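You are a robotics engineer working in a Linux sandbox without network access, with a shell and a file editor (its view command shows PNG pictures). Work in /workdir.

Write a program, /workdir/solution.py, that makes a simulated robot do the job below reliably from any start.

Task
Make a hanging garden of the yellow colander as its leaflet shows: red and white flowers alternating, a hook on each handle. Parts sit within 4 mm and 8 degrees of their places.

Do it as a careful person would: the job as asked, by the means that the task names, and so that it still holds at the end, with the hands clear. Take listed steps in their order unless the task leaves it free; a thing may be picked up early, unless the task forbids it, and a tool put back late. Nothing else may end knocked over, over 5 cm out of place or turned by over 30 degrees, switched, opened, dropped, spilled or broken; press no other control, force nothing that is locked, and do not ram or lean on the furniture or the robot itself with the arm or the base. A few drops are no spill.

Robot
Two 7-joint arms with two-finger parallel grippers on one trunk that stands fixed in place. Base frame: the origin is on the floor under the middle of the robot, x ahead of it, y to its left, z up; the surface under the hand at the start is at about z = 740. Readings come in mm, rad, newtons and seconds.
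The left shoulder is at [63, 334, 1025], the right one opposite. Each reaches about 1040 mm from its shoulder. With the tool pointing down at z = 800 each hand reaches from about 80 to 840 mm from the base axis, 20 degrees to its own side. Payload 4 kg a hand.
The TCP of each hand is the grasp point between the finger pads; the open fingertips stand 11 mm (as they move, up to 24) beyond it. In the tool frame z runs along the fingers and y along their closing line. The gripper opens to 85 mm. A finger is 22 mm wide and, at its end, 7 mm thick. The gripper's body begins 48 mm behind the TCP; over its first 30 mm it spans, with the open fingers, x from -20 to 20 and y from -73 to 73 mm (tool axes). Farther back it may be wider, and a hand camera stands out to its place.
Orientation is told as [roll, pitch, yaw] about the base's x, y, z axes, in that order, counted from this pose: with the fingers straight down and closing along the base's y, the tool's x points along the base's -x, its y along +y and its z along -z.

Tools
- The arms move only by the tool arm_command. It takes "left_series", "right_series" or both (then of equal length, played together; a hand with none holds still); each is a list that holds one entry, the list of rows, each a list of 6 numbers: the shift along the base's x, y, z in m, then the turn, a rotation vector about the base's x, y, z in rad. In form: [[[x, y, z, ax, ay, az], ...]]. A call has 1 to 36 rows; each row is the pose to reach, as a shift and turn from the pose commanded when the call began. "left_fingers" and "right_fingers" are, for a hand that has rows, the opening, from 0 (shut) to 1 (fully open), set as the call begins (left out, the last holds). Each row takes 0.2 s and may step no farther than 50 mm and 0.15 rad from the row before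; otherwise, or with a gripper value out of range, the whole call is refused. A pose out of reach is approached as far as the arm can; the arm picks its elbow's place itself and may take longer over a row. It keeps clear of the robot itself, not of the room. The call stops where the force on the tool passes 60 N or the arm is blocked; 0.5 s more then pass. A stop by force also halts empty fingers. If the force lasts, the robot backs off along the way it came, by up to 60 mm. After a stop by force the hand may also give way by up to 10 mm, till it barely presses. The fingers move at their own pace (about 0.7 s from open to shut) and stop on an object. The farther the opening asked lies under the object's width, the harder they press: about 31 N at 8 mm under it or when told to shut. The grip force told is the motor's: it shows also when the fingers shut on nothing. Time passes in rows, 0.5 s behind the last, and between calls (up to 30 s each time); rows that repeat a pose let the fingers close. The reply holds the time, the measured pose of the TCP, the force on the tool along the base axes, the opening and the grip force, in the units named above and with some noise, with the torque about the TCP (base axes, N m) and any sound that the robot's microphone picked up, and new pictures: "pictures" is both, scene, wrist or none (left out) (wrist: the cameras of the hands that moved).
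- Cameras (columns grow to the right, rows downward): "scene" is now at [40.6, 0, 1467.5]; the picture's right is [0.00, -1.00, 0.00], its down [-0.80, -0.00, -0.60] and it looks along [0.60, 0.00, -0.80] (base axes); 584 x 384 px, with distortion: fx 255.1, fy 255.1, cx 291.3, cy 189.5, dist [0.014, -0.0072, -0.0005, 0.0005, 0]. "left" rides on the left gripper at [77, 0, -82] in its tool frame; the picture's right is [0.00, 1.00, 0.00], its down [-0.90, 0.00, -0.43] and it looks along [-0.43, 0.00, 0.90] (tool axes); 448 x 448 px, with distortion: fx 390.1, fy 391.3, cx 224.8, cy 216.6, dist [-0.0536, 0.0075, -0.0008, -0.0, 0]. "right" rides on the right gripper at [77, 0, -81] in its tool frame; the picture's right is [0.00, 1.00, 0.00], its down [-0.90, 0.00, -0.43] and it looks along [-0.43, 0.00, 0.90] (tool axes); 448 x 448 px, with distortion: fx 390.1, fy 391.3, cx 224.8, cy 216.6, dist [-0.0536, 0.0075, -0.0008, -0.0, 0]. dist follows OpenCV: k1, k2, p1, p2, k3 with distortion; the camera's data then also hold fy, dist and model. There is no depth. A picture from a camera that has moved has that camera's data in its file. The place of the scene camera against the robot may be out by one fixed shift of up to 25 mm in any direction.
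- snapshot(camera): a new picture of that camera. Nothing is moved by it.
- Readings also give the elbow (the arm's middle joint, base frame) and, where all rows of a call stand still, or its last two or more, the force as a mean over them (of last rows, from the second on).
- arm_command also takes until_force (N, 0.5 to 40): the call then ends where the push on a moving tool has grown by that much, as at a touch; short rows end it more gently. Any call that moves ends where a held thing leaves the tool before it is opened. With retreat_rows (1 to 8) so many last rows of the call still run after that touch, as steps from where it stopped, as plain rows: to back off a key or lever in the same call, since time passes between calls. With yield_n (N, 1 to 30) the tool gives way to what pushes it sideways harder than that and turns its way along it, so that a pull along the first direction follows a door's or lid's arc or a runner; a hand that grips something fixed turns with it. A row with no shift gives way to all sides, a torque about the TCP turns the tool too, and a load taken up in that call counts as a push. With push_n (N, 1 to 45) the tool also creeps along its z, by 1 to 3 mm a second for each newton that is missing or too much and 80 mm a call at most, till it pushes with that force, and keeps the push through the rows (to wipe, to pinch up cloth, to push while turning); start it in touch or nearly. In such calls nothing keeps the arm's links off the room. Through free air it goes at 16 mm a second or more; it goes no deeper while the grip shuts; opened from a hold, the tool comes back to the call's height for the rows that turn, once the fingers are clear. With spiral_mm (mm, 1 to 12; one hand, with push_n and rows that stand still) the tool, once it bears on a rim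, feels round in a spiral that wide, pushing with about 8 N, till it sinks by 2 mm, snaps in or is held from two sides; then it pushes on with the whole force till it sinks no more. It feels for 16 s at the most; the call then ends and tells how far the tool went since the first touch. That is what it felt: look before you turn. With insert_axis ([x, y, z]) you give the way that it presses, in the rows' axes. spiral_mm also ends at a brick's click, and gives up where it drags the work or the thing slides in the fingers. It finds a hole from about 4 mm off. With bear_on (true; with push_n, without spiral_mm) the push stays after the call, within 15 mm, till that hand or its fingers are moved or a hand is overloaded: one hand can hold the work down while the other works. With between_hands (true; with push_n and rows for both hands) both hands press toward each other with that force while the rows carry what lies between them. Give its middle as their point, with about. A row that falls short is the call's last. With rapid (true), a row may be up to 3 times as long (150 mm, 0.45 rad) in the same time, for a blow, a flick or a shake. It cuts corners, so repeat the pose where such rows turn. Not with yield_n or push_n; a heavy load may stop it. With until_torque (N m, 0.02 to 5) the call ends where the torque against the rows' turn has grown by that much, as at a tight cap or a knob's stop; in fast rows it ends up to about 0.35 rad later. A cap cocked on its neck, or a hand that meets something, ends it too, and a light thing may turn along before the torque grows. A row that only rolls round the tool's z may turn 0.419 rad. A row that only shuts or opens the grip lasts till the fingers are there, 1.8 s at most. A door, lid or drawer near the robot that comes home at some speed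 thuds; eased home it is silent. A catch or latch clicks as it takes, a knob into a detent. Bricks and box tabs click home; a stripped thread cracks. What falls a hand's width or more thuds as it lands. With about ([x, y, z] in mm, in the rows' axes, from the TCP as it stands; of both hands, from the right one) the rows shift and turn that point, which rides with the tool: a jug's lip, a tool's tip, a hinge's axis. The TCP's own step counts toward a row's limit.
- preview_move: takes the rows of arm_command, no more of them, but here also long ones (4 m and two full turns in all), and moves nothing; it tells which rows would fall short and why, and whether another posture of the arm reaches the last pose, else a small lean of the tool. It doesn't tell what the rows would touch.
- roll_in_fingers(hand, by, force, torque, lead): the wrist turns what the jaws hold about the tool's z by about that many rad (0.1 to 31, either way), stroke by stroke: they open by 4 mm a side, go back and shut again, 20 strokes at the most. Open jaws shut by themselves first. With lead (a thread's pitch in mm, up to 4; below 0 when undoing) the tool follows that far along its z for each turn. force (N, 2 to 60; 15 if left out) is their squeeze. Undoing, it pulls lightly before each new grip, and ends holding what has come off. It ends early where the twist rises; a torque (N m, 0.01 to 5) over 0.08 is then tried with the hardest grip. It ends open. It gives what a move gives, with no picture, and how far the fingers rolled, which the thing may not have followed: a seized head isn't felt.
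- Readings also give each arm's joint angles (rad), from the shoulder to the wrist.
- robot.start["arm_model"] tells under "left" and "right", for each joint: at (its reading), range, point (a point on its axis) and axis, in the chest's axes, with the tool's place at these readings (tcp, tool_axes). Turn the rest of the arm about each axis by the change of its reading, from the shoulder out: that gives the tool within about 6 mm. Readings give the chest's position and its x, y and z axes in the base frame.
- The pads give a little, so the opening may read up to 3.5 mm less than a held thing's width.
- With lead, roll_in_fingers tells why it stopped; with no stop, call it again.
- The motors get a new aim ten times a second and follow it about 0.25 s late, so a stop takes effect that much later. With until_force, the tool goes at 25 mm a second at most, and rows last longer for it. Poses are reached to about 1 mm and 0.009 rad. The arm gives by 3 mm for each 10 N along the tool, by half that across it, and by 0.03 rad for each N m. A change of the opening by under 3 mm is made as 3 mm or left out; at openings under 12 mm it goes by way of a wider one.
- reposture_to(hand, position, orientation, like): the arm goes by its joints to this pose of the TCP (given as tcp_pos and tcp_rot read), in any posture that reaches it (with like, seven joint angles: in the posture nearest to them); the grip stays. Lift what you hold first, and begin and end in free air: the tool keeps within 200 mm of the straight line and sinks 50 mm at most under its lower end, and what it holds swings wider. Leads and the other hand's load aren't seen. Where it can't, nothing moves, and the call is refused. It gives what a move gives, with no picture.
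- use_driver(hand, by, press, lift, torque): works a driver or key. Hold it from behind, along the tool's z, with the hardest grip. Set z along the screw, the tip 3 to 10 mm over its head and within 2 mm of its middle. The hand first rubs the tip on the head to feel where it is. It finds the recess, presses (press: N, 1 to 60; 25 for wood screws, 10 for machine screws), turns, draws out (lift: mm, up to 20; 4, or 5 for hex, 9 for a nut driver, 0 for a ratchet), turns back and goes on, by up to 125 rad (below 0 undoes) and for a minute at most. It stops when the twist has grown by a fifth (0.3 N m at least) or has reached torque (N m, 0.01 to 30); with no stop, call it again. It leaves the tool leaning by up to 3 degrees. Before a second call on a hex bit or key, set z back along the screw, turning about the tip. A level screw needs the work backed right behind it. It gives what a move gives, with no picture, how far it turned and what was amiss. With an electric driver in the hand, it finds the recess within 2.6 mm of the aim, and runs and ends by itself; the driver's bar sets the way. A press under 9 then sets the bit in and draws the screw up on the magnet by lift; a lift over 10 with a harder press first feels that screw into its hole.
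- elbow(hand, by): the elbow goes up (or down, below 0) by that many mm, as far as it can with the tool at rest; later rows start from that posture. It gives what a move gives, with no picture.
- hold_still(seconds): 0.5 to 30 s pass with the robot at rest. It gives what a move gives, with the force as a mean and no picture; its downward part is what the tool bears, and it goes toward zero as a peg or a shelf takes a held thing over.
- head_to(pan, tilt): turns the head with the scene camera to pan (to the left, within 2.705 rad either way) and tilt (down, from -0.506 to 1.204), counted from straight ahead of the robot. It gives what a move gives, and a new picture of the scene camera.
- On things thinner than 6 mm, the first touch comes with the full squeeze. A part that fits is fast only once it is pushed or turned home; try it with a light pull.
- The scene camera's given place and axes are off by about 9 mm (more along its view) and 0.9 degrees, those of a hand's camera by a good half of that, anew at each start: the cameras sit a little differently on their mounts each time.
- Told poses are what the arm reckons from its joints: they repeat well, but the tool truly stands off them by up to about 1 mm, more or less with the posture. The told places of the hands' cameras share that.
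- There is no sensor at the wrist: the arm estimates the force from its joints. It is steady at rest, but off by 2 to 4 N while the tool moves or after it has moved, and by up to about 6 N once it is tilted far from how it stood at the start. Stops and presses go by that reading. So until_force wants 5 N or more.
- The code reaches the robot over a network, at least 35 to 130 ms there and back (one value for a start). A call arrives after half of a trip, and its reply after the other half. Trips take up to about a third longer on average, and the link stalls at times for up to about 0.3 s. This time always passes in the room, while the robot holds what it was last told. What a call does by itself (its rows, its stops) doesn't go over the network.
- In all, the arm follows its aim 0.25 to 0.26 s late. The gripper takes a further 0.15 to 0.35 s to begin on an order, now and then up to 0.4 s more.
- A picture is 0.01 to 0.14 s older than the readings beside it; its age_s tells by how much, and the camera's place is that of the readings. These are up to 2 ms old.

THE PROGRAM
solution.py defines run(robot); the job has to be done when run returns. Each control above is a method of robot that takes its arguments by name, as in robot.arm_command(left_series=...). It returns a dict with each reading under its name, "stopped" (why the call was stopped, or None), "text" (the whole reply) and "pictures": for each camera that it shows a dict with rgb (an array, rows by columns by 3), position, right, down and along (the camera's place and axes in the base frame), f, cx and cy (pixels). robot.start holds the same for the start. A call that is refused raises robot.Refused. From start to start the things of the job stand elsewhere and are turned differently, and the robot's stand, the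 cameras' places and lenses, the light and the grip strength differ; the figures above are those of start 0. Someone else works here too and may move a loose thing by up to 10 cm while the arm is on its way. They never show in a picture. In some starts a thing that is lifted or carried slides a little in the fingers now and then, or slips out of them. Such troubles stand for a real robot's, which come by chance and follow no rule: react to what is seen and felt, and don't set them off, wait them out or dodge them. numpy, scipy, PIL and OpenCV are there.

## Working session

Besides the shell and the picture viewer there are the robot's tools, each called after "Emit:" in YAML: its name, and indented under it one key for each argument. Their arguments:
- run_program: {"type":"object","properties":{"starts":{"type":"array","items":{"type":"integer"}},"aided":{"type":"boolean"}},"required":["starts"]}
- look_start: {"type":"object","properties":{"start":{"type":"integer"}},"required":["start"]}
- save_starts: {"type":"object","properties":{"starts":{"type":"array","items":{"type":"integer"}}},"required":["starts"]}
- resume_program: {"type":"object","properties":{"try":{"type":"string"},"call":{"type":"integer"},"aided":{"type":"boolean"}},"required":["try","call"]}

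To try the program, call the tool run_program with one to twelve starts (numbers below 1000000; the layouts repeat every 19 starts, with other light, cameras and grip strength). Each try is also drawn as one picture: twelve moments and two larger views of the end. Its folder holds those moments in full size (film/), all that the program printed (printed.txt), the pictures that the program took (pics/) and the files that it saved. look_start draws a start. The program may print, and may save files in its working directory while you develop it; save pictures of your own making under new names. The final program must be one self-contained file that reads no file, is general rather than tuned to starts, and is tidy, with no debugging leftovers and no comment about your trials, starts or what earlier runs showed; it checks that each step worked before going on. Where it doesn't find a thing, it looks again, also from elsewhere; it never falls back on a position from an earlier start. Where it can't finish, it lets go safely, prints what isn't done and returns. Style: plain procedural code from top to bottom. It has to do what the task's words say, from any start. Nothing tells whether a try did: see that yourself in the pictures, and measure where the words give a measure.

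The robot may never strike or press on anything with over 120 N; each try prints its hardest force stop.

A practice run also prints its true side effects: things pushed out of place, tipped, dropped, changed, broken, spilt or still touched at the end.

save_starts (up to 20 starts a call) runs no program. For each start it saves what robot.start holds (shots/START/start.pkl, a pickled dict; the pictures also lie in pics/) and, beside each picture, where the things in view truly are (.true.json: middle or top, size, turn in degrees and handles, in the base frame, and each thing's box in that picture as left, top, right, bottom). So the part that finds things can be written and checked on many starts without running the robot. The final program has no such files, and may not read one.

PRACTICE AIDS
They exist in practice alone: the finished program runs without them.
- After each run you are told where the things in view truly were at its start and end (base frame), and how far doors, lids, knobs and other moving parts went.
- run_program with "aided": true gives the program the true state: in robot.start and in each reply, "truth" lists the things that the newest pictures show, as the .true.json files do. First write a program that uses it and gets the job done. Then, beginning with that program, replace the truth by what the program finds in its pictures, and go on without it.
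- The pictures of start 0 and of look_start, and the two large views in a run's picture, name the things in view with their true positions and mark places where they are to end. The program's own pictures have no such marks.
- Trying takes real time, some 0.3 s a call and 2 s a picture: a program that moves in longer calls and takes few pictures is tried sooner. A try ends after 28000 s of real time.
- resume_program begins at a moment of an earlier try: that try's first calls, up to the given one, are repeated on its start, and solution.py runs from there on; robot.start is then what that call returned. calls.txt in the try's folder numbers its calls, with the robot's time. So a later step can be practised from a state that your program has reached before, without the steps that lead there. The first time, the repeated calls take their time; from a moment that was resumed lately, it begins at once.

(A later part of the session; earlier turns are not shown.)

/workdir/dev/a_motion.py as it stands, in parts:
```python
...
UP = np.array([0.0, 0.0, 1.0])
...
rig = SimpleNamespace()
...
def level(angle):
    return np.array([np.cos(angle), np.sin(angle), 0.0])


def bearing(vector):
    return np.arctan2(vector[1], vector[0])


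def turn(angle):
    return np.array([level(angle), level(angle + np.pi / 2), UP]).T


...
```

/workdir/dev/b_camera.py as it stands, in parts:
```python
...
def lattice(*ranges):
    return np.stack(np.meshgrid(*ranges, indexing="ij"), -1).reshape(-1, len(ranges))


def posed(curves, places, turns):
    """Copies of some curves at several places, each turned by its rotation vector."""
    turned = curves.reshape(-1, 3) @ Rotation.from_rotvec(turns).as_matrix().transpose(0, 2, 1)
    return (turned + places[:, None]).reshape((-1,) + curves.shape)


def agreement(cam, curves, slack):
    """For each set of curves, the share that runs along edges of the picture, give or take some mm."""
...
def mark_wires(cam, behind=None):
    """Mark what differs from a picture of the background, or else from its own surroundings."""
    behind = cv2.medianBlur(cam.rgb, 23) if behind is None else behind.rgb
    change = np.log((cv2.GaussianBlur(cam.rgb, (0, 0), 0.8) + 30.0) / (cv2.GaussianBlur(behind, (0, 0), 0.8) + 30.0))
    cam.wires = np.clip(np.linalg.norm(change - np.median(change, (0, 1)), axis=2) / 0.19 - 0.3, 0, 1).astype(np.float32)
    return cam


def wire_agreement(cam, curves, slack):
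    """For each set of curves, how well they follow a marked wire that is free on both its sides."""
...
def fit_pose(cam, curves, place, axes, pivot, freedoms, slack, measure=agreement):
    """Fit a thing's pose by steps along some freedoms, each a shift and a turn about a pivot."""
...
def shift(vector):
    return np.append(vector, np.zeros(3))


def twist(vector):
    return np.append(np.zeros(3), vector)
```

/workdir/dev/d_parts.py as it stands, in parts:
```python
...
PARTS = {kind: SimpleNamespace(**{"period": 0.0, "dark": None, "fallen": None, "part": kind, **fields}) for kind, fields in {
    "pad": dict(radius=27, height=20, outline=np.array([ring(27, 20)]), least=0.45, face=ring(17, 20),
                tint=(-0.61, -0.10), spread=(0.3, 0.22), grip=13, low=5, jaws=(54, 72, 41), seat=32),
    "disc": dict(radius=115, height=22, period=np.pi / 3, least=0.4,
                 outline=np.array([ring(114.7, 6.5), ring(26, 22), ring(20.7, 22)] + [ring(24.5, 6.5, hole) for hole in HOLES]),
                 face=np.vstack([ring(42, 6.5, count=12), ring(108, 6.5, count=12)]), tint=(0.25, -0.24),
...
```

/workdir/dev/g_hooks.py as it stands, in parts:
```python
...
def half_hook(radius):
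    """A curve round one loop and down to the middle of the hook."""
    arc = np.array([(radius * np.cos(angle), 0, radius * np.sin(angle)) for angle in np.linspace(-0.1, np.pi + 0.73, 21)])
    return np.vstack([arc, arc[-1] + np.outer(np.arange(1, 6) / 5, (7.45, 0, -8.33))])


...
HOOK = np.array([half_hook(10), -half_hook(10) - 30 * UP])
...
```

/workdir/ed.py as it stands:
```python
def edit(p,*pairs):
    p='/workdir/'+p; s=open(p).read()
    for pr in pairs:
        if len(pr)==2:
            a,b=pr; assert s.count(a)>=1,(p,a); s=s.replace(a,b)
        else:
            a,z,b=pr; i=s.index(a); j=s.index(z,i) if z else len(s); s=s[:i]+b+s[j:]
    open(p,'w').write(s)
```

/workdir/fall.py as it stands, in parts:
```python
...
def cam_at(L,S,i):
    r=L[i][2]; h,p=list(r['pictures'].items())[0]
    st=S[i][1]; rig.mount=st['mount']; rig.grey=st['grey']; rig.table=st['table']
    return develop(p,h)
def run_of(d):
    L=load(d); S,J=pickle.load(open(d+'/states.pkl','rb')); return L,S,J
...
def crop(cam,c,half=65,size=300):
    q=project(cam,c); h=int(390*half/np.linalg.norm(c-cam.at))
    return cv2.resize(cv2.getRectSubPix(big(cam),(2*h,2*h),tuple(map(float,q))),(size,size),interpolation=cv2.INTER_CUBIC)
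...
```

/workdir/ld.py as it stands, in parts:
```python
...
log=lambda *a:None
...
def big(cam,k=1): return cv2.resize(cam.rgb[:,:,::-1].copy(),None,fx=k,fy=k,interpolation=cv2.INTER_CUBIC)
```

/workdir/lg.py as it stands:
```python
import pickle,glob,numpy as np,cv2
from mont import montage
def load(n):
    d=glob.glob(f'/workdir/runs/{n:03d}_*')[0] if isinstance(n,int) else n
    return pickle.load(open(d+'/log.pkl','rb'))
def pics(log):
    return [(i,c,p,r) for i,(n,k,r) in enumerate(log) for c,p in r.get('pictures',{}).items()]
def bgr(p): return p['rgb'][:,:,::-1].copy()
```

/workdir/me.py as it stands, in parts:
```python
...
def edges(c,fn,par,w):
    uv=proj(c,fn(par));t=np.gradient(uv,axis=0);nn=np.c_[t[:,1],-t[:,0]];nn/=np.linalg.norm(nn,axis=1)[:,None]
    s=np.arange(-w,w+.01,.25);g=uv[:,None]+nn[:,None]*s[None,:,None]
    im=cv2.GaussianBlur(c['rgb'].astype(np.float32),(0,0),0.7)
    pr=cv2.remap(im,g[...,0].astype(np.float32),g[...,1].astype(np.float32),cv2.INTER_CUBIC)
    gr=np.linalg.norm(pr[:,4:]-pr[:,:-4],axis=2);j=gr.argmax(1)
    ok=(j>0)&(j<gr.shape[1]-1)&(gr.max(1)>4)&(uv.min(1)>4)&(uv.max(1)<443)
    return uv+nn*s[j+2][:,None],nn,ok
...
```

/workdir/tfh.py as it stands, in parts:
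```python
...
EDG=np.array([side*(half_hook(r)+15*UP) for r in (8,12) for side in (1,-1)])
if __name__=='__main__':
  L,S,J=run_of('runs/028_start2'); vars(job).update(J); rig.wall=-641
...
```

```bash
cd /workdir; cat dev/g_hooks.py; cat fall.py rs.py ld.py
```

```text
# ---------------------------------------------------------------- hooks: where they are, and how to hold them

def half_hook(radius):
    """A curve round one loop and down to the middle of the hook."""
    arc = np.array([(radius * np.cos(angle), 0, radius * np.sin(angle)) for angle in np.linspace(-0.1, np.pi + 0.73, 21)])
    return np.vstack([arc, arc[-1] + np.outer(np.arange(1, 6) / 5, (7.45, 0, -8.33))])


def hook_grip(heading, lean, width, aside, depth):
    """A hook's pose in the tool's frame, given the hand's attitude in the hook's frame."""
    return SimpleNamespace(foot=np.array([aside, 0, fingertip(width) - depth]), axes=tool_axes(heading, lean).T,
                           width=width, lean=lean)


# A hook's frame lies at the centre of the loop that is held, with x toward that loop's tip and z away from the
# other loop. It is hung with the back of the loop pinched, which leaves the eye free. Where it stands too far
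# off for that, or lies flat, the fingers span the loop instead, and the other hand takes it over.
HOOK = np.array([half_hook(10), -half_hook(10) - 30 * UP])
HOOK_EDGES = np.array([end * (half_hook(radius) + 15 * UP) for radius in (8, 12) for end in (1, -1)])
OTHER_END = np.diag([-1.0, 1.0, -1.0])
PINCHES = [hook_grip(np.arccos(side), side * lean, 4, side * 15.5, 4) for side in (1, -1) for lean in np.arange(-1.4, 0.61, 0.1)]
SPANS = [hook_grip(side * np.pi / 2, lean, 24, 0, depth) for side in (1, -1)
         for lean, depth in ((1.3, 7), (np.pi / 2, 2.3), (-np.pi / 2, 2.3))]
LEANS = np.arange(-2.1, 2.11, 0.1)
PARTS["hook"] = SimpleNamespace(part="hook", radius=40, jaws=(24, 42, 15), fallen=SimpleNamespace(body=HOOK.reshape(-1, 3)))


def holding(grip, loop, axes):
    """The pose of a hand that has a hook in a grip, when the hook has a given pose."""
    tool = axes @ grip.axes.T
    return (loop - tool @ grip.foot, *attitude_of(tool))


def backed(pose, distance):
    """A hand's pose drawn back along its fingers."""
    return (pose[0] - distance * tool_axes(*pose[1:])[:, 2], *pose[1:])


def merit_of(hand, pose, points, lift, opening=22):
    return best_attitude(hand, lambda h, t: pose[0], [pose[1:]], points, opening, lift)[0]


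def on_handle(side, outside=0.0, above=0.0):
    """The pose of an upright hook whose loop is centred on a handle's bar, or stands off from there."""
    out = job.yaw + side * np.pi
    return job.at + (136.6 + outside) * level(out) + (126 + above) * UP, turn(out + np.pi)


def hanging_merits(hand, grips, side):
    points, (bar, axes) = obstacles(), on_handle(side)
    points = points[(points[:, 2] > bar[2] + 14) | (np.linalg.norm((points - bar)[:, :2], axis=1) > 70)]
    return np.array([merit_of(hand, holding(grip, bar, axes), points, 45)
                     if grip.width < 10 and reaches(hand, *holding(grip, *on_handle(side, 22, 60))) else -np.inf for grip in grips])


def plan_hook(hooks, side):
    """The hook, hand and grip that suit both the hook's place and the handle, or at least its place."""
    plans, points = [], obstacles(job.block)
    for hand in SHOULDER:
        for grip, hanging in zip(PINCHES + SPANS, hanging_merits(hand, PINCHES + SPANS, side)):
            for hook in hooks:
                pos, heading, lean = pose = holding(grip, hook.at, hook.axes)
                lowest = pos[2] - fingertip(grip.width) * np.cos(lean) - 11 * abs(np.sin(lean))
                if abs((hook.axes @ grip.axes[1])[2]) < 0.1 and lowest > hook.floor:
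                    merit = merit_of(hand, pose, points, 35, grip.width + 18)
                    plans += [(merit + max(hanging, -5) - 5 * abs(lean), hook, hand, grip)] * int(merit > 0)
    if not plans:
        raise RuntimeError("no hook was found within reach")
    return max(plans, key=lambda plan: plan[0])[1:]


def hooks_in_block(cam, block):
    """The hooks that a picture from the side shows in the block's slots, upright or tipped over."""
    hooks, tips = [], np.arange(-1.2, 1.21, 0.1)
    outline = standing(PARTS["block"].outline, np.array([(*block.at[:2], block.yaw)]), rig.table)[0]
    for pivot in block.at + 15 * UP + np.outer([32.5, -32.5], level(block.yaw)):
        turns = Rotation.from_euler("ZY", lattice([block.yaw, block.yaw + np.pi], tips))
        curves = posed(HOOK[:1] + 30 * UP, np.tile(pivot, (len(turns), 1)), turns.as_rotvec())
        scores, fits = wire_agreement(cam, curves, 2.0), []
        for axes in turns.as_matrix().reshape(2, -1, 3, 3)[[0, 1], scores.reshape(2, -1).argmax(1)]:
            along = level(bearing(axes[:, 0]))
            fits.append(fit_pose(cam, HOOK[:1], pivot + 30 * axes[:, 2], axes, pivot,
                                 [shift(0.3 * along), twist(0.02 * along), twist(0.03 * axes[:, 1])], 0.8, wire_agreement))
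        place, axes, score = max(fits, key=lambda fit: fit[2])
        heading, tip, _ = Rotation.from_matrix(axes).as_euler("ZYX")
        log('  slot', (place - pivot) @ turn(heading), tip, [f[2] for f in fits], true('hook', pivot + 30 * UP))  #DEV
        if score > 0.3 + 0.1 * abs(tip):
            axes = Rotation.from_euler("ZY", [block.yaw + np.pi * (np.cos(heading - block.yaw) < 0), tip]).as_matrix()
            loop = place - axes[:, 1] * ((place - pivot) @ axes[:, 1])
            hooks.append(SimpleNamespace(at=loop, axes=axes, floor=rig.table + 27, marks=outline - loop))
    return hooks


def read_block():
    """Look at the block from the side, and return the hooks in it."""
    for least in (0.38, 0.3, 0.22, 0.15):
        look_for("block", job.block.at if job.block else job.at)
        if not loose("block"):
            break
        block = job.block = loose("block")[0]
        target, points, choices = block.at + 35 * UP, obstacles(), []
        for hand, lean in [(hand, lean) for hand in SHOULDER for lean in (1.3, 1.15, 1.0, 0.8)]:
            heading = outward(hand, target) + wrap(block.yaw + np.pi / 2 - outward(hand, target), np.pi)
            pos = target - tool_axes(heading, lean) @ (CAMERA_AT + CAMERA_ALONG * 230)
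            choices.append((merit_of(hand, (pos, heading, lean), points, 100, 85) + 20 * lean, hand, heading, lean))
        _, hand, heading, lean = max(choices)
        cam = mark_wires(view(hand, target, 230, heading - outward(hand, target), lean))
        place, axes, score = fit_pose(cam, PARTS["block"].outline, block.at, turn(block.yaw), block.at,
                                      [shift((2, 0, 0)), shift((0, 2, 0)), twist(0.02 * UP)], 1.8)
        log('  block', hand, lean, place - block.at, score)  #DEV
        if score > least:
            block.at, block.yaw = place, bearing(axes[:, 0])
            return hooks_in_block(cam, block)
        forget(block)
    return []


def hook_lying(cam):
    """What looks most like a hook flat on the table, as its middle, its axes and a score."""
    pixels = np.argwhere(cam.edges.any(2) & ~silhouettes(cam, [job.leaflet, colander_surface()]))[:, ::-1]
    spots = np.unique(np.round(unproject(cam, np.vstack([pixels, [[224, 224]]]), rig.table + 2) / 3), axis=0) * (3, 3, 0) + (rig.table + 2) * UP
    spots = np.vstack([spots[(np.abs(spots[:, 0] - 600) < 360) & (spots[:, 1] > rig.wall + 15) & (spots[:, 1] < job.at[1] + 420)], job.at])
    turns = Rotation.from_euler("ZX", lattice(np.arange(0, np.pi, 0.17), [np.pi / 2, -np.pi / 2])).as_matrix()
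    starts = [spots[agreement(cam, spots[:, None, None] + (HOOK[:, ::2] + 15 * UP) @ axes.T, 1.5).argmax()] for axes in turns]
    return max((fit_pose(cam, HOOK_EDGES, start, axes, start, [shift((1, 0, 0)), shift((0, 1, 0)), twist(0.04 * UP)], 1.0)
                for start, axes in zip(starts, turns)), key=lambda fit: fit[2])


def find_hooks():
    """The hooks in the block, or else one that has fallen on the table, once for each of its loops."""
    hooks = read_block()
    around = [("right", *(job.at + 200 * level(angle))[:2], 0, LOOK_DOWN) for angle in AROUND[::9]]
    for stop in sorted(around + SURVEY + CORNERS, key=lambda stop: apart(stop[1:], job.lost_at)):
        if hooks:
            break
        middle, axes, score = hook_lying(survey(*stop))
        log('  flat hook', middle, score, true('hook', middle))  #DEV
        if score > 0.25:
            middle, axes, score = hook_lying(view(stop[0], middle, 380))
            log('  closer', middle, score, true('hook', middle))  #DEV
        hooks = [SimpleNamespace(at=middle + 15 * end[:, 2], axes=end, floor=rig.table - 2, marks=(HOOK_EDGES - 15 * UP) @ end.T)
                 for end in (axes, axes @ OTHER_END) if score > 0.4]
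    return hooks


def grip_hook(hand, grip):
    """Shut the fingers on a hook. If they have it, it becomes the load."""
    width = set_fingers(hand, max(grip.width - 9, 0))
    log('  hook grip', width)  #DEV
    if not 0.8 * grip.width - 1.2 < width < grip.width + 3:
        set_fingers(hand, grip.width + 18)
        return False
    job.load = SimpleNamespace(kind="hook", hand=hand, foot=grip.foot, axes=grip.axes, width=width)
    return True


def take_hook(hook, hand, grip):
    """Grip a hook where it stands or lies, and lift it."""
    goal, heading, lean = holding(grip, hook.at, hook.axes)
    if cross(hand, goal, heading, lean) or move_exactly(hand, within_reach(hand, goal + 50 * UP, heading, lean), heading, lean):
        return
    place, _, score = fit_pose(snapshot(hand), hook.marks, hook.at, np.eye(3), hook.at,
                               [shift((1, 0, 0)), shift((0, 1, 0)), twist(0.01 * UP)], 1.0)
    log('  close', place - hook.at, score)  #DEV
    if score < 0.22:
        return
    goal = goal + place - hook.at
    set_fingers(hand, grip.width + 18)
    if not move(hand, goal + 25 * UP, heading, lean, until_force=8):
        move_exactly(hand, goal + 25 * UP, heading, lean)
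        move(hand, goal, heading, lean, step=5, until_force=8)
        log('  lift', tool_frame(hand)[0] - goal, rig.reading["stopped"])  #DEV
        if tool_frame(hand)[0][2] < goal[2] + 3:
            grip_hook(hand, grip)
    move(hand, goal + 35 * UP, step=8)


# ---------------------------------------------------------------- hooks: from hand to hand, and onto a handle

def hook_held():
    if job.load and rig.reading[job.load.hand + "_opening"] < job.load.width - 2:
        log('  LOST hook')  #DEV
        job.load, job.lost_at = None, tool_frame(job.load.hand)[0]
    return job.load is not None


def meeting_places():
    """Points above the table, beside the colander."""
    places = lattice([-220, 220, -150, 150], [480, 400], [340, 270])[:, [1, 0, 2]] + (0, job.at[1], rig.table)
    return places[(places[:, 1] > -340) & (places[:, 1] < 420)]


def plan_showing():
    """Poses in which one hand holds the hook flat to the other's camera, if it can be with no garden behind it."""
    load, points = job.load, obstacles()
    hand, side = load.hand, np.sign(SHOULDER[load.hand][1])
    views = [(loop, side * facing) for facing in (np.pi / 2, 1.2, 1.95, 0.8) for loop in meeting_places()]
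    for loop, facing in sorted(views, key=lambda view: apart(view[0] + 300 * level(view[1]), job.at) < 260):
        looking = loop - 15 * UP - tool_axes(facing, 1.45) @ (CAMERA_AT + CAMERA_ALONG * 170), facing, 1.45
        if all(merit_of(OTHER[hand], backed(looking, back), points, 0, 85) > 15 for back in (90, 0)):
            choices = [(axes[2, 2] - 0.2 * abs(lean - 0.2) - 0.2 * abs(wrap(heading + 0.8 * side)), holding(load, loop, axes))
                       for heading in facing + AROUND[::9] for lean in LEANS for axes in [tool_axes(heading, lean) @ load.axes]
                       if abs(axes[:, 1] @ level(facing)) > 0.98 and abs(axes[2, 2]) > 0.7]
            for _, showing in sorted(choices, key=lambda choice: -choice[0]):
                if merit_of(hand, showing, points, 75) > 15:
                    return showing, looking
    raise RuntimeError("the hook cannot be shown to the other hand")


def measure_hook():
    """Show the hook to the other hand's camera, and measure how it sits in the fingers."""
    load, ((pos, *attitude), looking) = job.load, plan_showing()
    hand, other = load.hand, OTHER[load.hand]
    log('  showing', pos, attitude, looking)  #DEV
    if cross(hand, pos + 75 * UP, *attitude, 15, 70) or move(hand, pos + 75 * UP, *attitude) or not hook_held():
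        return
    rig.out.add(other)
    set_fingers(other, 85)
    if not (swing(other, *backed(looking, 90)) or move(other, *looking, settle=3)):
        behind = snapshot(other)
        move(hand, pos, *attitude, step=20, settle=3)
        cam, (pos, tool) = mark_wires(snapshot(other), behind), tool_frame(hand)
        loop, axes = pos + tool @ load.foot, tool @ load.axes
        fits = [fit_pose(cam, HOOK, loop, axes @ turn(flip), loop - 15 * axes[:, 2],
                         [shift(2.5 * axes[:, 0]), shift(2.5 * axes[:, 2]), twist(0.08 * axes[:, 1])], 2.0, wire_agreement)
                for flip in (0, np.pi)]
        place, turned, score = max(fits, key=lambda fit: fit[2])
        log('  shown', (place - loop) @ axes, np.degrees(Rotation.from_matrix(axes.T @ turned).as_rotvec()), [f[2] for f in fits], true('hook', loop - 15 * axes[:, 2] - 27 * UP))  #DEV
        if score > 0.25:
            load.foot, load.axes = (place - pos) @ tool, tool.T @ turned
    back_off(other, 90)


def plan_meeting(side):
    """The grip in which the other hand takes over the hook by its free loop, and the poses of both hands."""
    load, taker, points = job.load, OTHER[job.load.hand], obstacles()
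    giver = np.vstack([lattice(np.linspace(x0, x1, 5), np.linspace(-y, y, 7), np.linspace(z0, z1, 7))
                       for x0, x1, y, z0, z1 in hand_boxes(load.width)])
    giver = ((giver - load.foot) @ load.axes + 30 * UP) @ OTHER_END
    rooms = np.array([gap_to_hand(giver @ grip.axes.T + grip.foot, 22) for grip in PINCHES])
    merits = np.maximum(hanging_merits(taker, PINCHES, side), 0) + np.minimum(rooms, 14) - [5 * abs(grip.lean) for grip in PINCHES]
    upright = [axes for axes in (tool_axes(heading, lean) @ load.axes for heading in AROUND for lean in LEANS) if abs(axes[2, 1]) < 0.055]
    for grip in [PINCHES[k] for k in np.argsort(-merits) if rooms[k] > 6]:
        def ease(axes):
            """High where each hand comes from its own side, not from below, and with its camera up."""
            tools = {load.hand: axes @ load.axes.T, taker: axes @ OTHER_END @ grip.axes.T}
            return (tools["right"][1, 2] - tools["left"][1, 2] - 2 * max(tools["right"][2, 2], tools["left"][2, 2], -0.2)
                    + 0.1 * (tools["right"][2, 0] + tools["left"][2, 0]))

        for axes, loop in [(axes, loop) for axes in sorted(upright, key=ease)[:-25:-1] if ease(axes) > 0.1 for loop in meeting_places()]:
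            poses = {load.hand: holding(load, loop, axes), taker: holding(grip, loop - 30 * axes[:, 2], axes @ OTHER_END)}
            if all(merit_of(hand, backed(pose, back), points, 0) > 19 for hand, pose in poses.items() for back in (70, 0)):
                log('hand over', ease(axes), grip.lean, grip.foot, poses['left'], poses['right'])  #DEV
                return grip, poses
    raise RuntimeError("the hook cannot be passed to the other hand")


def hand_over(side):
    giver, taker, width = job.load.hand, OTHER[job.load.hand], job.load.width
    grip, poses = plan_meeting(side)
    park(taker)
    set_fingers(taker, 22)
    if swing(giver, *poses[giver]) or move_exactly(giver, *poses[giver]) or not hook_held():
        return
    rig.out.add(taker)
    if not (swing(taker, *backed(poses[taker], 70)) or move_exactly(taker, *backed(poses[taker], 25), step=15)):
        move(taker, *poses[taker], step=6, until_force=8)
        log('  met', tool_frame(taker)[0] - poses[taker][0], tool_frame(giver)[0] - poses[giver][0], rig.reading["stopped"])  #DEV
        if np.linalg.norm(tool_frame(taker)[0] - poses[taker][0]) < 3 and grip_hook(taker, grip):
            log('  both', rig.reading["left_contact_force"], rig.reading["right_contact_force"])  #DEV
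            set_fingers(giver, width + 18)
    back_off(OTHER[job.load.hand], 70)


def find_handle(cam, side):
    """Shift the colander's place so that a handle lies where a picture shows it. False if it shows none."""
    curves = np.vstack([handle_edges()[:6], RIM[::4] @ turn(-np.pi / 4).T]) @ turn(side * np.pi).T
    place, _, score = fit_pose(cam, curves, job.at, turn(job.yaw), job.at, [shift((1.5, 0, 0)), shift((0, 1.5, 0))], 1.2)
    log('  handle', place - job.at, score, true('colander', place))  #DEV
    job.at = place if score > 0.35 else job.at
    return score > 0.35


def look_at_handle(side):
    """Carry the hook to where the hand's camera sees a handle past the fingers. False if it is not seen there."""
    load = job.load
    high, *attitude = holding(load, *on_handle(side, 0, 125))
    sight, along = on_handle(side)[0] - high - tool_axes(*attitude) @ CAMERA_AT, tool_axes(*attitude) @ CAMERA_ALONG
    pos = within_reach(load.hand, high + (sight - along * sight[2] / min(along[2], -0.6)) * (1, 1, 0), *attitude)
    stopped = cross(load.hand, pos, *attitude, 15, 70) or move(load.hand, pos, *attitude, settle=3)
    return not stopped and find_handle(snapshot(load.hand), side)


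def hang(side):
    """Carry the hook to a handle, thread its loop over the bar and let go. False if it did not get there."""
    load, hand = job.load, job.load.hand
    if not look_at_handle(side) and hook_held():
        refind_colander(OTHER[hand])
        look_at_handle(side)
    if not hook_held():
        return False
    for above in (125, 60, 45):
        pos, *attitude = holding(load, *on_handle(side, 22, above))
        if move(hand, within_reach(hand, pos, *attitude), *attitude, step=20):
            return False
    find_handle(snapshot(hand), side)
    way = [(22, 28), (13.2, 17.8), (3.9, 7.3), (1, -1)]
    move_exactly(hand, *holding(load, *on_handle(side, *way[0])), step=8)
    for k, offset in enumerate(way[1:]):
        if (move(hand, *holding(load, *on_handle(side, *offset)), step=4, until_force=6) and k < 2) or not hook_held():
            log('  BLOCKED', k, rig.reading[hand + "_contact_force"])  #DEV
            for offset in way[k::-1] + [(22, 45)]:
                move(hand, *holding(load, *on_handle(side, *offset)), step=6)
            return False
        log('  in', rig.reading["stopped"], rig.reading[hand + "_contact_force"])  #DEV
    job.load = None
    return True


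def hook_on_handle(cam, side):
    """How far from the middle of a handle a picture shows a hook, or None if it shows none."""
    find_handle(mark_wires(cam), side)
    loop, axes = on_handle(side, 0, -4.25)
    place, _, score = fit_pose(cam, HOOK[:1], loop, axes, loop, [shift(3 * axes[:, 1]), twist(0.05 * UP)], 1.5, wire_agreement)
    log('  hung', (place - loop) @ axes, score, true('hook', loop - 42 * UP))  #DEV
    return apart(place, loop) if score > 0.22 else None


def hook_hangs(side):
    """Whether a look from above, from one side or another, shows a hook on a handle."""
    bar = on_handle(side)[0]
    hand = min(SHOULDER, key=lambda hand: apart(SHOULDER[hand], bar))
    return any(hook_on_handle(view(hand, bar, 260, spin), side) is not None for spin in (0.0, 1.0, -1.0))


def leave_hook(side, grip):
    """Let go of a hung hook and look at it, sliding it to the handle's middle if need be. False if it is not there."""
    for _ in range(3):
        set_fingers(grip.hand, 18)
        move(grip.hand, *holding(grip, *on_handle(side, 1, 45)), step=10)
        set_fingers(grip.hand, 85)
        off = hook_on_handle(snapshot(grip.hand), side)
        if off is None or off < 2.2:
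            break
        set_fingers(grip.hand, 2 * off + 18)
        move(grip.hand, *holding(grip, *on_handle(side, 1, -2)), step=8, until_force=6)
        set_fingers(grip.hand, 0)
    return off is not None or hook_hangs(side)


def hang_hook(side):
    """Bring a hook to one handle, passing it from hand to hand where one grip does not serve all the way."""
    job.lost_at = on_handle(side)[0]
    for _ in range(12):
        if not hook_held():
            for hand in SHOULDER:
                if rig.reading[hand + "_opening"] < 60:
                    set_fingers(hand, 85)
            plan = plan_hook(find_hooks(), side)
            log('hook', side, plan[1], plan[2].lean, plan[2].foot, rig.reading["time_s"])  #DEV
            take_hook(*plan)
            if not job.load:
                job.failures.append((plan[1], *holding(plan[2], plan[0].at, plan[0].axes)))
        if hook_held():
            measure_hook()
        if hook_held():
            grip = job.load
            if hanging_merits(grip.hand, [grip], side)[0] < 3:
                hand_over(side)
            elif hang(side) and leave_hook(side, grip):
                job.hung.append(side)
                return
    raise RuntimeError("a hook could not be hung")
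from ld import *
import re,pickle,os
def cam_at(L,S,i):
    r=L[i][2]; h,p=list(r['pictures'].items())[0]
    st=S[i][1]; rig.mount=st['mount']; rig.grey=st['grey']; rig.table=st['table']
    return develop(p,h)
def run_of(d):
    L=load(d); S,J=pickle.load(open(d+'/states.pkl','rb')); return L,S,J
def fallen(ds):
    out=[]
    for d in ds:
        L,S,J=run_of(d)
        for l in open(d+'/log.txt'):
            m=re.match(r'(\d+) pic (\S+) \((.*?)\) (\S+) (\S+)',l)
            if m: out.append(SimpleNamespace(d=d[-2:],i=int(m[1]),kind=m[2],c=np.array(m[3].split(','),float),yaw=float(m[4]),tilt=int(m[5]),cam=cam_at(L,S,int(m[1])),truth=L[int(m[1])][2]['truth'],table=rig.table))
    return out
def crop(cam,c,half=65,size=300):
    q=project(cam,c); h=int(390*half/np.linalg.norm(c-cam.at))
    return cv2.resize(cv2.getRectSubPix(big(cam),(2*h,2*h),tuple(map(float,q))),(size,size),interpolation=cv2.INTER_CUBIC)
def reading_at(L,i):
    while 'left_tcp_rot' not in L[i][2]: i-=1
    rig.reading=L[i][2]
import sys,glob,re
n=sys.argv[1]; pat=sys.argv[2] if len(sys.argv)>2 else r'LOST|STOP|ASIDE|looked|lay|laid|REFUSED|seen None|lying|upturned'
for d in sorted(glob.glob('/workdir/runs/%03d_*'%int(n)),key=lambda d:int(d.split('start')[1])):
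    print('==',d.split('/')[-1],'L',int(d.split('start')[1])%19)
    for l in open(d+'/log.txt'):
        if re.search(pat,l) and 'held thing left' not in l: print('  ',l.rstrip()[:int(sys.argv[3]) if len(sys.argv)>3 else 150])
import sys,glob
from lg import *
np.set_printoptions(precision=2,suppress=True,linewidth=200)
for f in sorted(glob.glob('/workdir/dev/[a-n]_*.py')): exec(compile(open(f).read(),f,'exec'))
rig.table=740.; rig.wall=-520.
log=lambda *a:None
rig.mount={};rig.grey={}
def grey_of(P):
    im=np.vstack([p['rgb'][:290:4,::4].reshape(-1,3) for p in P]).astype(float)+8
    uv=np.log(im[:,[0,2]]/im[:,[1]]); return np.median(uv[(np.abs(uv).max(1)<0.35)&(im.max(1)<230)],0)
_D=None
def cams_of(s,h):
    global _D
    if _D is None: _D=pickle.load(open('/workdir/cache.pkl','rb'))
    if h not in _D[s]: return []
    d=_D[s][h]; rig.mount[h]=d['mount']; rig.grey[h]=grey_of(d['P'][:6])
    return [develop(p,h) for p in d['P']]
STARTS=[95,96,97,98,99,100,101,102,103,104,105,106,107,108,109,110,130,112,113,134]
def draw(im,cam,curves,col=(0,255,255),k=1):
    for q in project(cam,curves).reshape(-1,2): cv2.circle(im,tuple(int(round((v+.5)*k-.5)) for v in q),1,col,-1)
def big(cam,k=1): return cv2.resize(cam.rgb[:,:,::-1].copy(),None,fx=k,fy=k,interpolation=cv2.INTER_CUBIC)
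```

```bash
cd /workdir; python - <<E
from fall import *
L,S,J=run_of('runs/030_start5')
ims=[]
for i in (535,592):
    cam=cam_at(L,S,i); mark_wires(cam)
    ims.append(np.vstack([big(cam,1), cv2.cvtColor((cam.wires*255).astype(np.uint8),cv2.COLOR_GRAY2BGR)]))
cv2.imwrite('v/a.png',np.hstack(ims))
E
grep -n -E "slot|block" runs/030_start5/log.txt | cut -c1-200
```

```text
2:82 stock -734 ((red, [667.0 -492.0]), (white, [731.0 -603.0]), (pot, [914.0 -344.0]), (red, [779.0 -475.0]), (block, [757.0 -290.0]), (pot, [747.0 -143.0]), (pot, [602.0 -198.0]), (pot, [420.0 -263.
184:535   block right 1.30 [0.1 -0.4 0.0] 0.59
185:535   slot [-19.7 3.3 21.2] -0.78 (0.30, 0.21) T[0.8 -1.7 -41.0] yaw -86 tilt 3
186:535   slot [0.3 0.5 30.0] 0.03 (0.64, 0.48) T[-4.1 63.1 -41.0] yaw -86 tilt 3
200:592   block right 1.30 [-0.1 0.1 0.0] 0.70
201:592   slot [-20.0 3.3 20.9] -0.79 (0.27, 0.20) T[1.0 -1.8 -41.0] yaw -86 tilt 3
202:592   slot [18.5 2.3 24.4] 0.62 (0.10, 0.11) T[-4.1 63.0 -41.0] yaw -86 tilt 3
```

View /workdir/v/a.png

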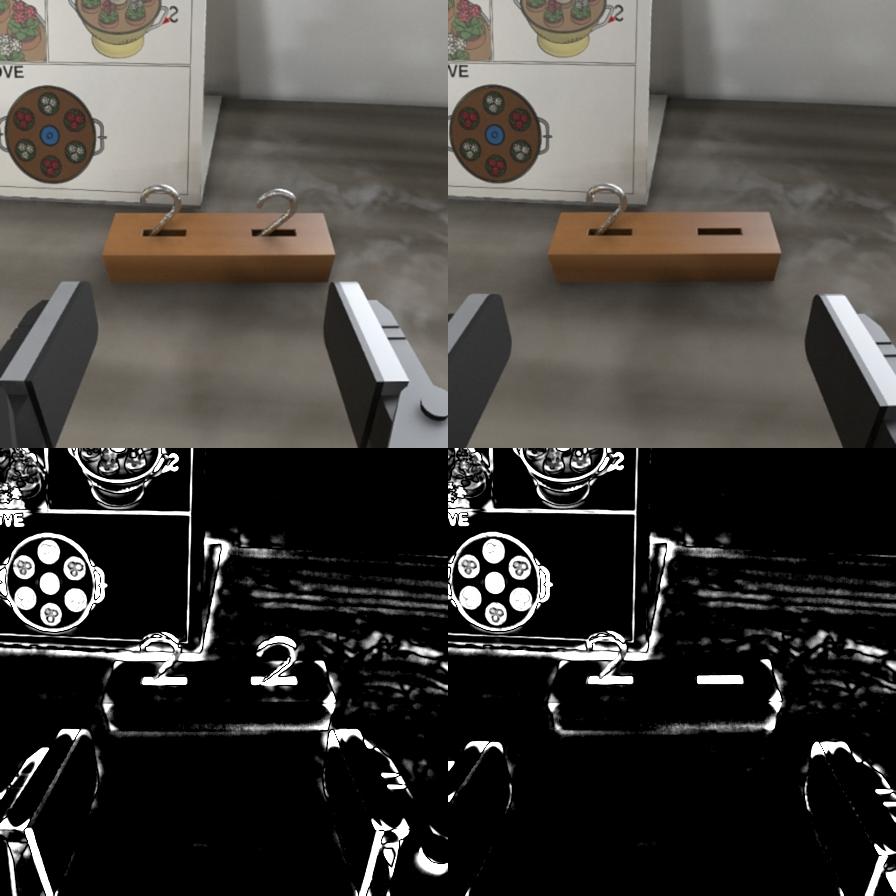

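```bash
cd /workdir; ls runs | tr '\n' ' '; cat > tsl.py <<'E'
from fall import *
import glob
data=[]
for d in sorted(glob.glob('runs/0[23]*_start*')):
    if not os.path.exists(d+'/log.txt'): continue
    idx=[int(l.split()[0]) for l in open(d+'/log.txt') if re.match(r'\d+\s+slot',l)]
    if not idx: continue
    try: L,S,J=run_of(d)
    except Exception as e: print(d,e); continue
    for i in sorted(set(idx)):
        if i not in S: continue
        cam=cam_at(L,S,i); b=S[i][0].get('block')
        if b is None: continue
        place, axes, score = fit_pose(cam, PARTS["block"].outline, b.at, turn(b.yaw), b.at,[shift((2, 0, 0)), shift((0, 2, 0)), twist(0.02 * UP)], 1.8)
        data.append(SimpleNamespace(d=d[5:],i=i,cam=cam,table=rig.table,block=SimpleNamespace(at=place,yaw=bearing(axes[:,0])),score=score))
pickle.dump(data,open('slots.pkl','wb')); print(len(data))
E
time python tsl.py
```

```text
002_start1 003_start0 004_start3 005_start0 006_start0 007_start0 008_start0 010_start16 010_start21 011_start100 011_start101 011_start102 011_start103 011_start104 011_start95 011_start96 011_start97 011_start98 011_start99 012_start111 012_start115 013_start105 013_start106 013_start107 013_start108 013_start109 013_start110 013_start112 013_start113 013_start130 013_start134 014_start0 014_start2 015_start1 015_start10 015_start11 015_start12 015_start13 015_start3 015_start4 015_start5 015_start6 015_start7 015_start8 015_start9 016_start6 016_start7 017_start4 017_start6 017_start7 018_start14 018_start17 018_start6 018_start8 019_start16 020_start0 020_start1 020_start13 020_start15 020_start16 020_start17 020_start18 020_start8 021_start16 022_start16 023_start16 024_start0 025_start16 026_start16 026_start4 027_start16 028_start2 028_start3 028_start4 028_start5 028_start6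 028_start7 029_start0 030_start10 030_start11 030_start12 030_start2 030_start3 030_start4 030_start5 030_start9 51
real	0m5.216s
user	0m4.597s
sys	0m0.818s
```

```bash
cd /workdir; cat > tsl2.py <<'E'
from fall import *
data=pickle.load(open('slots.pkl','rb'))
def both(cam, curves, slack):
    return (wire_agreement(cam, curves[..., :1, :, :], slack) + agreement(cam, curves[..., 1:, :, :], slack*0.7)) / 2
TOP=np.array([half_hook(r) for r in (10,8,12)])
def fitslot(cam,block,pivot,measure,curves0):
    tips=np.arange(-1.2,1.21,0.1)
    turns = Rotation.from_euler("ZY", lattice([block.yaw, block.yaw + np.pi], tips))
    curves = posed(curves0 + 30 * UP, np.tile(pivot, (len(turns), 1)), turns.as_rotvec())
    scores, fits = measure(cam, curves, 2.0).reshape(2,-1), []
    M=turns.as_matrix().reshape(2, -1, 3, 3)
    for axes in [*M[[0, 1], scores.argmax(1)],*M[:,12]]:
        along = level(bearing(axes[:, 0]))
        fits.append(fit_pose(cam, curves0, pivot + 30 * axes[:, 2], axes, pivot,[shift(0.3 * along), twist(0.02 * along), twist(0.03 * axes[:, 1])], 0.8, measure))
    place, axes, score = max(fits, key=lambda fit: fit[2])
    heading, tip, _ = Rotation.from_matrix(axes).as_euler("ZYX")
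    return place,axes,score,tip,int(np.cos(heading-block.yaw)<0),[f[2] for f in fits]
if __name__=='__main__':
  ims=[]
  for D in data:
    rig.table=D.table; cam=mark_wires(D.cam); b=D.block
    for pivot in b.at + 15 * UP + np.outer([32.5, -32.5], level(b.yaw)):
        im=crop(cam,pivot+22*UP,32,110); s=''
        for k,(m,c) in enumerate(((wire_agreement,TOP[:1]),(agreement,TOP[1:]),(both,TOP))):
            p,a,sc,tip,fl,al=fitslot(cam,b,pivot,m,c)
            cv2.putText(im,'%.2f %.1f %d'%(sc,tip,fl),(1,82+12*k),0,0.38,(0,255,255),1)
        ims.append(im)
  while len(ims)%13: ims.append(ims[0]*0)
  cv2.imwrite('v/a.png',np.vstack([np.hstack(ims[k:k+13]) for k in range(0,len(ims),13)]))
E
time python tsl2.py
```

```text
real	0m24.748s
user	0m23.738s
sys	0m1.248s
```

View /workdir/v/a.png

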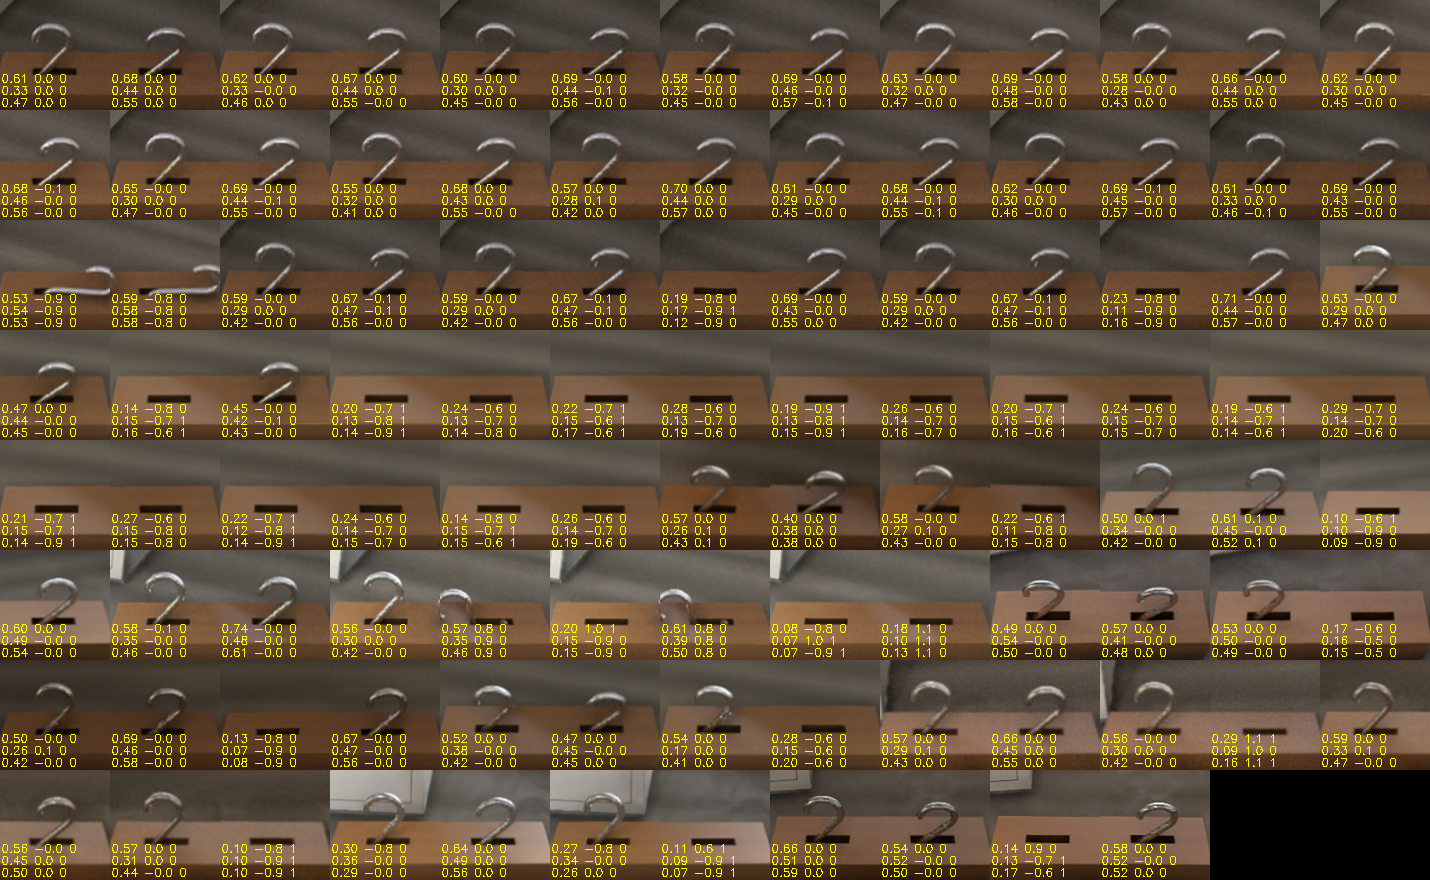

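```bash
cd /workdir; python - <<'E'
from ed import edit
edit('dev/g_hooks.py',
('''HOOK_EDGES =''','''HOOK_TOP = np.array([half_hook(radius) for radius in (10, 8, 12)])
HOOK_EDGES ='''),
('''def hooks_in_block(cam, block):''','''def top_agreement(cam, curves, slack):
    """How well a picture shows a hook's top, both as a marked wire and by its two edges."""
    return (wire_agreement(cam, curves[:, :1], slack) + agreement(cam, curves[:, 1:], 0.7 * slack)) / 2


def hooks_in_block(cam, block):'''),
('''        curves = posed(HOOK[:1] + 30 * UP, np.tile(pivot, (len(turns), 1)), turns.as_rotvec())
        scores, fits = wire_agreement(cam, curves, 2.0), []
        for axes in turns.as_matrix().reshape(2, -1, 3, 3)[[0, 1], scores.reshape(2, -1).argmax(1)]:
''','''        curves = posed(HOOK_TOP + 30 * UP, np.tile(pivot, (len(turns), 1)), turns.as_rotvec())
        best, fits = top_agreement(cam, curves, 2.0).reshape(2, -1).argmax(1), []
        for axes in turns.as_matrix().reshape(2, -1, 3, 3)[[0, 1, 0, 1], [*best, len(tips) // 2, len(tips) // 2]]:
'''),
('''fit_pose(cam, HOOK[:1], pivot + 30 * axes[:, 2], axes, pivot,
                                 [shift(0.3 * along), twist(0.02 * along), twist(0.03 * axes[:, 1])], 0.8, wire_agreement))
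        place, axes, score = max(fits, key=lambda fit: fit[2])''','''fit_pose(cam, HOOK_TOP, pivot + 30 * axes[:, 2], axes, pivot,
                                 [shift(0.3 * along), twist(0.02 * along), twist(0.03 * axes[:, 1])], 0.8, top_agreement))
        place, axes, score = max(fits, key=lambda fit: fit[2] + 0.1 * fit[1][2, 2])'''),
('score > 0.3 + 0.1 * abs(tip)','score > 0.21 + 0.1 * abs(tip)'),
('''def read_block():
    """Look at the block from the side, and return the hooks in it."""''','''def read_block(leans):
    """Look at the block from the side, at the best of some leans, and return the hooks in it."""'''),
('for lean in (1.3, 1.15, 1.0, 0.8)]:','for lean in leans]:'),
('hooks = read_block()','hooks = read_block((1.3, 1.15, 1.0, 0.8)) or read_block((0.9, 0.75))'),
)
E
awk '$1>=395' runs/030_start11/log.txt | cut -c1-190 | grep -v garden | head -120
```

```text
401   seen ([1.7 1.6 0.0], 0.66)
403   close [-0.2 0.2 0.0] 0.63 T[-0.6 0.1 0.2] yaw -66 tilt 0
406 STOP arm_command stopped in row 5 (right hand): the held thing left the tool; the commanded pose is now the measured one
407   grip 44.00 1.20 [-0.4 -0.2 0.2]
413   held 3201 4527 T[0.5 0.4 -0.2] yaw 55 tilt 0
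416   held 3773 4527 T[-0.2 -0.3 -0.4] yaw 55 tilt 0
418   down [-0.8 -0.5 -1.3] None (0.50, -0.50, 3.60)
422   seated [-0.6 -0.3 0.0] 0.00 0.63 0.09 T[-1.5 0.3 0.2] yaw 55 tilt 0
422 red 2 [482.2 -493.5] right [340.0 130.0] 0.30 0.30 25.95 48.13 653.40
430   seen ([-2.0 0.0 0.0], 0.71)
432   close [0.1 0.0 0.0] 0.69 T[-0.2 0.5 0.2] yaw -23 tilt 0
436   grip 44.90 1.70 [0.1 -0.2 0.6]
442   held 3427 5215 T[0.4 -0.3 0.4] yaw 127 tilt 1
444   held 3643 5215 T[-0.6 0.1 0.4] yaw 127 tilt 0
446   down [-0.3 0.4 -0.6] None (-0.40, 0.00, 1.40)
450   seated [0.4 -0.3 0.0] -0.00 0.60 0.08 T[-0.1 -0.4 0.2] yaw 127 tilt 0
450 white 5 [711.5 -402.5] right [350.0 340.0] 0.30 0.30 25.87 48.58 696.00
457   seen ([-0.3 1.0 0.0], 0.69)
459   close [-0.5 -0.3 0.0] 0.63 T[44.2 254.8 -16.8] yaw 168 tilt 79
462 STOP arm_command stopped in row 5 (right hand): the held thing left the tool; the commanded pose is now the measured one
463   grip 44.90 1.80 [0.2 0.7 0.3]
470   held 4800 5079 T[134.9 -9.2 -130.1] yaw 48 tilt 0
474   held 4790 5079 T[133.5 -9.4 -59.5] yaw 48 tilt 0
476   down [-0.5 -0.0 -0.5] None (0.70, 0.70, 2.00)
480   seated [0.5 0.4 0.0] -0.00 0.70 0.09 T[133.9 -9.4 0.2] yaw 48 tilt 0
480 lying white 1 [751.1 -134.9] left [286.0 0.0] 0.95 -0.43 -17.43 -28.11 738.80
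480 ASIDE None 0 False
491   seen ([1.4 1.8 0.0], 0.44)
493   close [0.9 -0.1 0.0] 0.42 T[1.6 -13.7 -16.8] yaw 168 tilt 79
495   STOPPED EARLY [0.6 0.3 3.7] None
498   looked (left, 751.11, -134.94, -0.59, 0.44) ((lying white, [751.9 -132.4], 0.49))
498 lying white 1 [751.9 -132.4] left [287.0 0.0] 0.95 -0.43 -22.41 -33.09 773.60
498 ASIDE None 0 False
504   seen ([0.7 -0.8 0.0], 0.41)
506   close [0.4 -0.4 0.0] 0.43 T[1.9 -13.4 -16.8] yaw 168 tilt 79
508   STOPPED EARLY [0.8 0.1 3.1] None
511   looked (left, 751.95, -132.41, -0.59, 0.44) ((lying white, [752.5 -132.9], 0.51))
511 lying white 1 [752.5 -132.9] left [286.0 0.0] 0.95 -0.43 -27.44 -38.12 798.80
511 ASIDE None 0 False
517   seen ([0.2 -0.2 0.0], 0.40)
519   close [0.7 -0.2 0.0] 0.42 T[1.6 -13.7 -16.8] yaw 168 tilt 79
521   STOPPED EARLY [1.1 0.8 3.2] None
524   looked (left, 752.52, -132.92, -0.59, 0.44) ((lying white, [752.2 -132.6], 0.52))
524 lying white 1 [752.2 -132.6] left [286.0 0.0] 0.55 0.55 -17.42 -40.12 823.60
524 ASIDE None 0 False
529   seen ([0.6 -1.1 0.0], 0.42)
531   close [2.2 0.3 0.0] 0.42 T[-0.0 -13.5 -16.8] yaw 168 tilt 79
535   grip 44.40 1.40 [1.0 0.9 2.1]
537   lay down [450.0 -134.0 778.5] 5.41 0.55
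540   held 8545 9152 T[8.8 -10.5 -17.6] yaw -176 tilt 79
543   laid [0.9 -1.5 -0.3] None
551   looked (right, 450.00, -134.00, 0.47, 0.44) ((lying white, [456.7 -139.8], 0.54))
551 lying white 1 [456.7 -139.8] right [128.0 0.0] -0.25 1.13 22.45 16.57 872.50
556   seen ([-0.4 -1.6 0.0], 0.39)
558   close [1.6 0.5 0.0] 0.43 T[6.1 -11.1 -15.8] yaw -175 tilt 79
561 STOP arm_command stopped in row 5 (right hand): the held thing left the tool; the commanded pose is now the measured one
562   grip 44.40 1.00 [0.9 0.0 1.6]
564   lay down [450.0 -134.0 804.5] 1.92 1.13
568   held 6975 5327 T[3.7 -11.8 -64.6] yaw 133 tilt 52
571   laid [1.0 0.0 -1.4] None
578   looked (right, 450.00, -134.00, 0.47, 0.44) ((lying white, [462.2 -142.7], 0.52))
578 lying white 1 [462.2 -142.7] left [302.0 0.0] -0.25 1.13 25.72 19.84 927.10
585   seen ([-0.5 -2.0 0.0], 0.40)
587   close [1.1 0.8 0.0] 0.38 T[-9.7 12.8 -15.8] yaw 175 tilt 79
591   grip 44.90 0.50 [0.3 -0.1 0.5]
593   lay down [450.0 -134.0 804.8] 0.35 1.13
597   held 3221 5949 T[-15.0 -4.4 -79.4] yaw -142 tilt 33
600   laid [-0.4 0.1 -1.3] None
608   looked (right, 450.00, -134.00, 0.47, 0.44) ((lying white, [460.0 -128.4], 0.59))
608 lying white 1 [460.0 -128.4] left [200.0 0.0] -0.35 1.03 22.11 16.23 987.30
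615   seen ([0.9 -1.7 0.0], 0.38)
617   close [-0.8 0.9 0.0] 0.43 T[13.9 5.1 -15.8] yaw -105 tilt 79
620 STOP arm_command stopped in row 5 (left hand): the held thing left the tool; the commanded pose is now the measured one
621   grip 44.00 0.80 [-0.2 0.4 0.2]
623   lay down [450.0 -134.0 804.2] 0.35 1.03
628   held 8672 3038 T[-14.0 -4.5 -68.8] yaw 41 tilt 47
631   laid [0.9 0.6 -1.5] None
639   looked (right, 450.00, -134.00, 0.47, 0.44) ((lying white, [458.1 -131.5], 0.56))
639 lying white 1 [458.1 -131.5] left [203.0 0.0] -0.35 1.03 22.25 16.37 1055.50
646   seen ([-0.5 0.5 0.0], 0.41)
648   close [0.4 -1.3 0.0] 0.39 T[13.0 7.4 -15.8] yaw 76 tilt 79
652   grip 44.40 1.10 [-0.1 -0.0 -0.4]
654 STOP arm_command stopped in row 4 (left hand): the held thing left the tool; the commanded pose is now the measured one
654   lay down [450.0 -134.0 804.1] 0.35 1.03
659   held 8077 3112 T[-13.4 -4.3 -69.6] yaw -138 tilt 48
662   laid [0.0 0.0 -1.7] None
670   looked (right, 450.00, -134.00, 0.47, 0.44) ((lying white, [460.2 -128.8], 0.56))
670 lying white 1 [460.2 -128.8] left [199.0 0.0] -0.35 1.03 22.09 16.21 1122.30
677   seen ([-0.2 -1.7 0.0], 0.40)
679   close [-0.5 0.8 0.0] 0.43 T[13.5 4.7 -15.8] yaw -105 tilt 79
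683   grip 44.40 0.60 [-0.1 -0.0 0.6]
685 STOP arm_command stopped in row 4 (left hand): the held thing left the tool; the commanded pose is now the measured one
685   lay down [450.0 -134.0 804.3] 0.35 1.03
690   held 10028 3296 T[-10.9 -4.0 -67.9] yaw 44 tilt 54
693   laid [0.1 0.1 -1.4] None
701   looked (right, 450.00, -134.00, 0.47, 0.44) ((lying white, [458.9 -132.3], 0.55))
701 lying white 1 [458.9 -132.3] left [202.0 0.0] -0.35 1.03 22.19 16.31 1189.90
708   seen ([-1.3 -0.1 0.0], 0.42)
710   close [0.5 -0.8 0.0] 0.38 T[12.9 7.2 -15.8] yaw 74 tilt 79
713 STOP arm_command stopped in row 5 (left hand): the held thing left the tool; the commanded pose is now the measured one
715   grip 44.00 1.40 [-0.5 0.2 -0.6]
717   lay down [450.0 -134.0 804.3] 0.35 1.03
722   held 6640 3134 T[-14.4 -4.8 -69.5] yaw -141 tilt 41
725   laid [0.2 0.1 -1.0] None
733   looked (right, 450.00, -134.00, 0.47, 0.44) ((lying white, [449.7 -132.6], 0.54))
733 lying white 1 [449.7 -132.6] left [199.0 0.0] -0.35 1.03 22.14 16.26 1257.80
740   seen ([0.6 -1.9 0.0], 0.39)
742   close [-1.3 2.2 0.0] 0.41 T[14.0 4.3 -15.8] yaw -105 tilt 79
746   grip 44.40 0.90 [0.1 0.1 0.4]
748   lay down [450.0 -134.0 804.1] 0.35 1.03
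753   held 6806 3166 T[-14.1 -4.1 -70.8] yaw 39 tilt 41
756   laid [-0.2 -0.2 -1.4] None
764   looked (right, 450.00, -134.00, 0.47, 0.44) ((lying white, [458.1 -132.9], 0.59))
764 lying white 1 [458.1 -132.9] left [202.0 0.0] -0.35 1.03 22.20 16.32 1326.60
771   seen ([-0.6 0.3 0.0], 0.41)
773   close [0.5 -1.5 0.0] 0.37 T[13.1 7.0 -15.8] yaw 75 tilt 79
777   grip 44.40 0.90 [-0.3 0.0 -0.1]
779 STOP arm_command stopped in row 4 (left hand): the held thing left the tool; the commanded pose is now the measured one
779   lay down [450.0 -134.0 804.3] 0.35 1.03
784   held 4949 3365 T[-15.2 -5.3 -70.0] yaw -142 tilt 35
```

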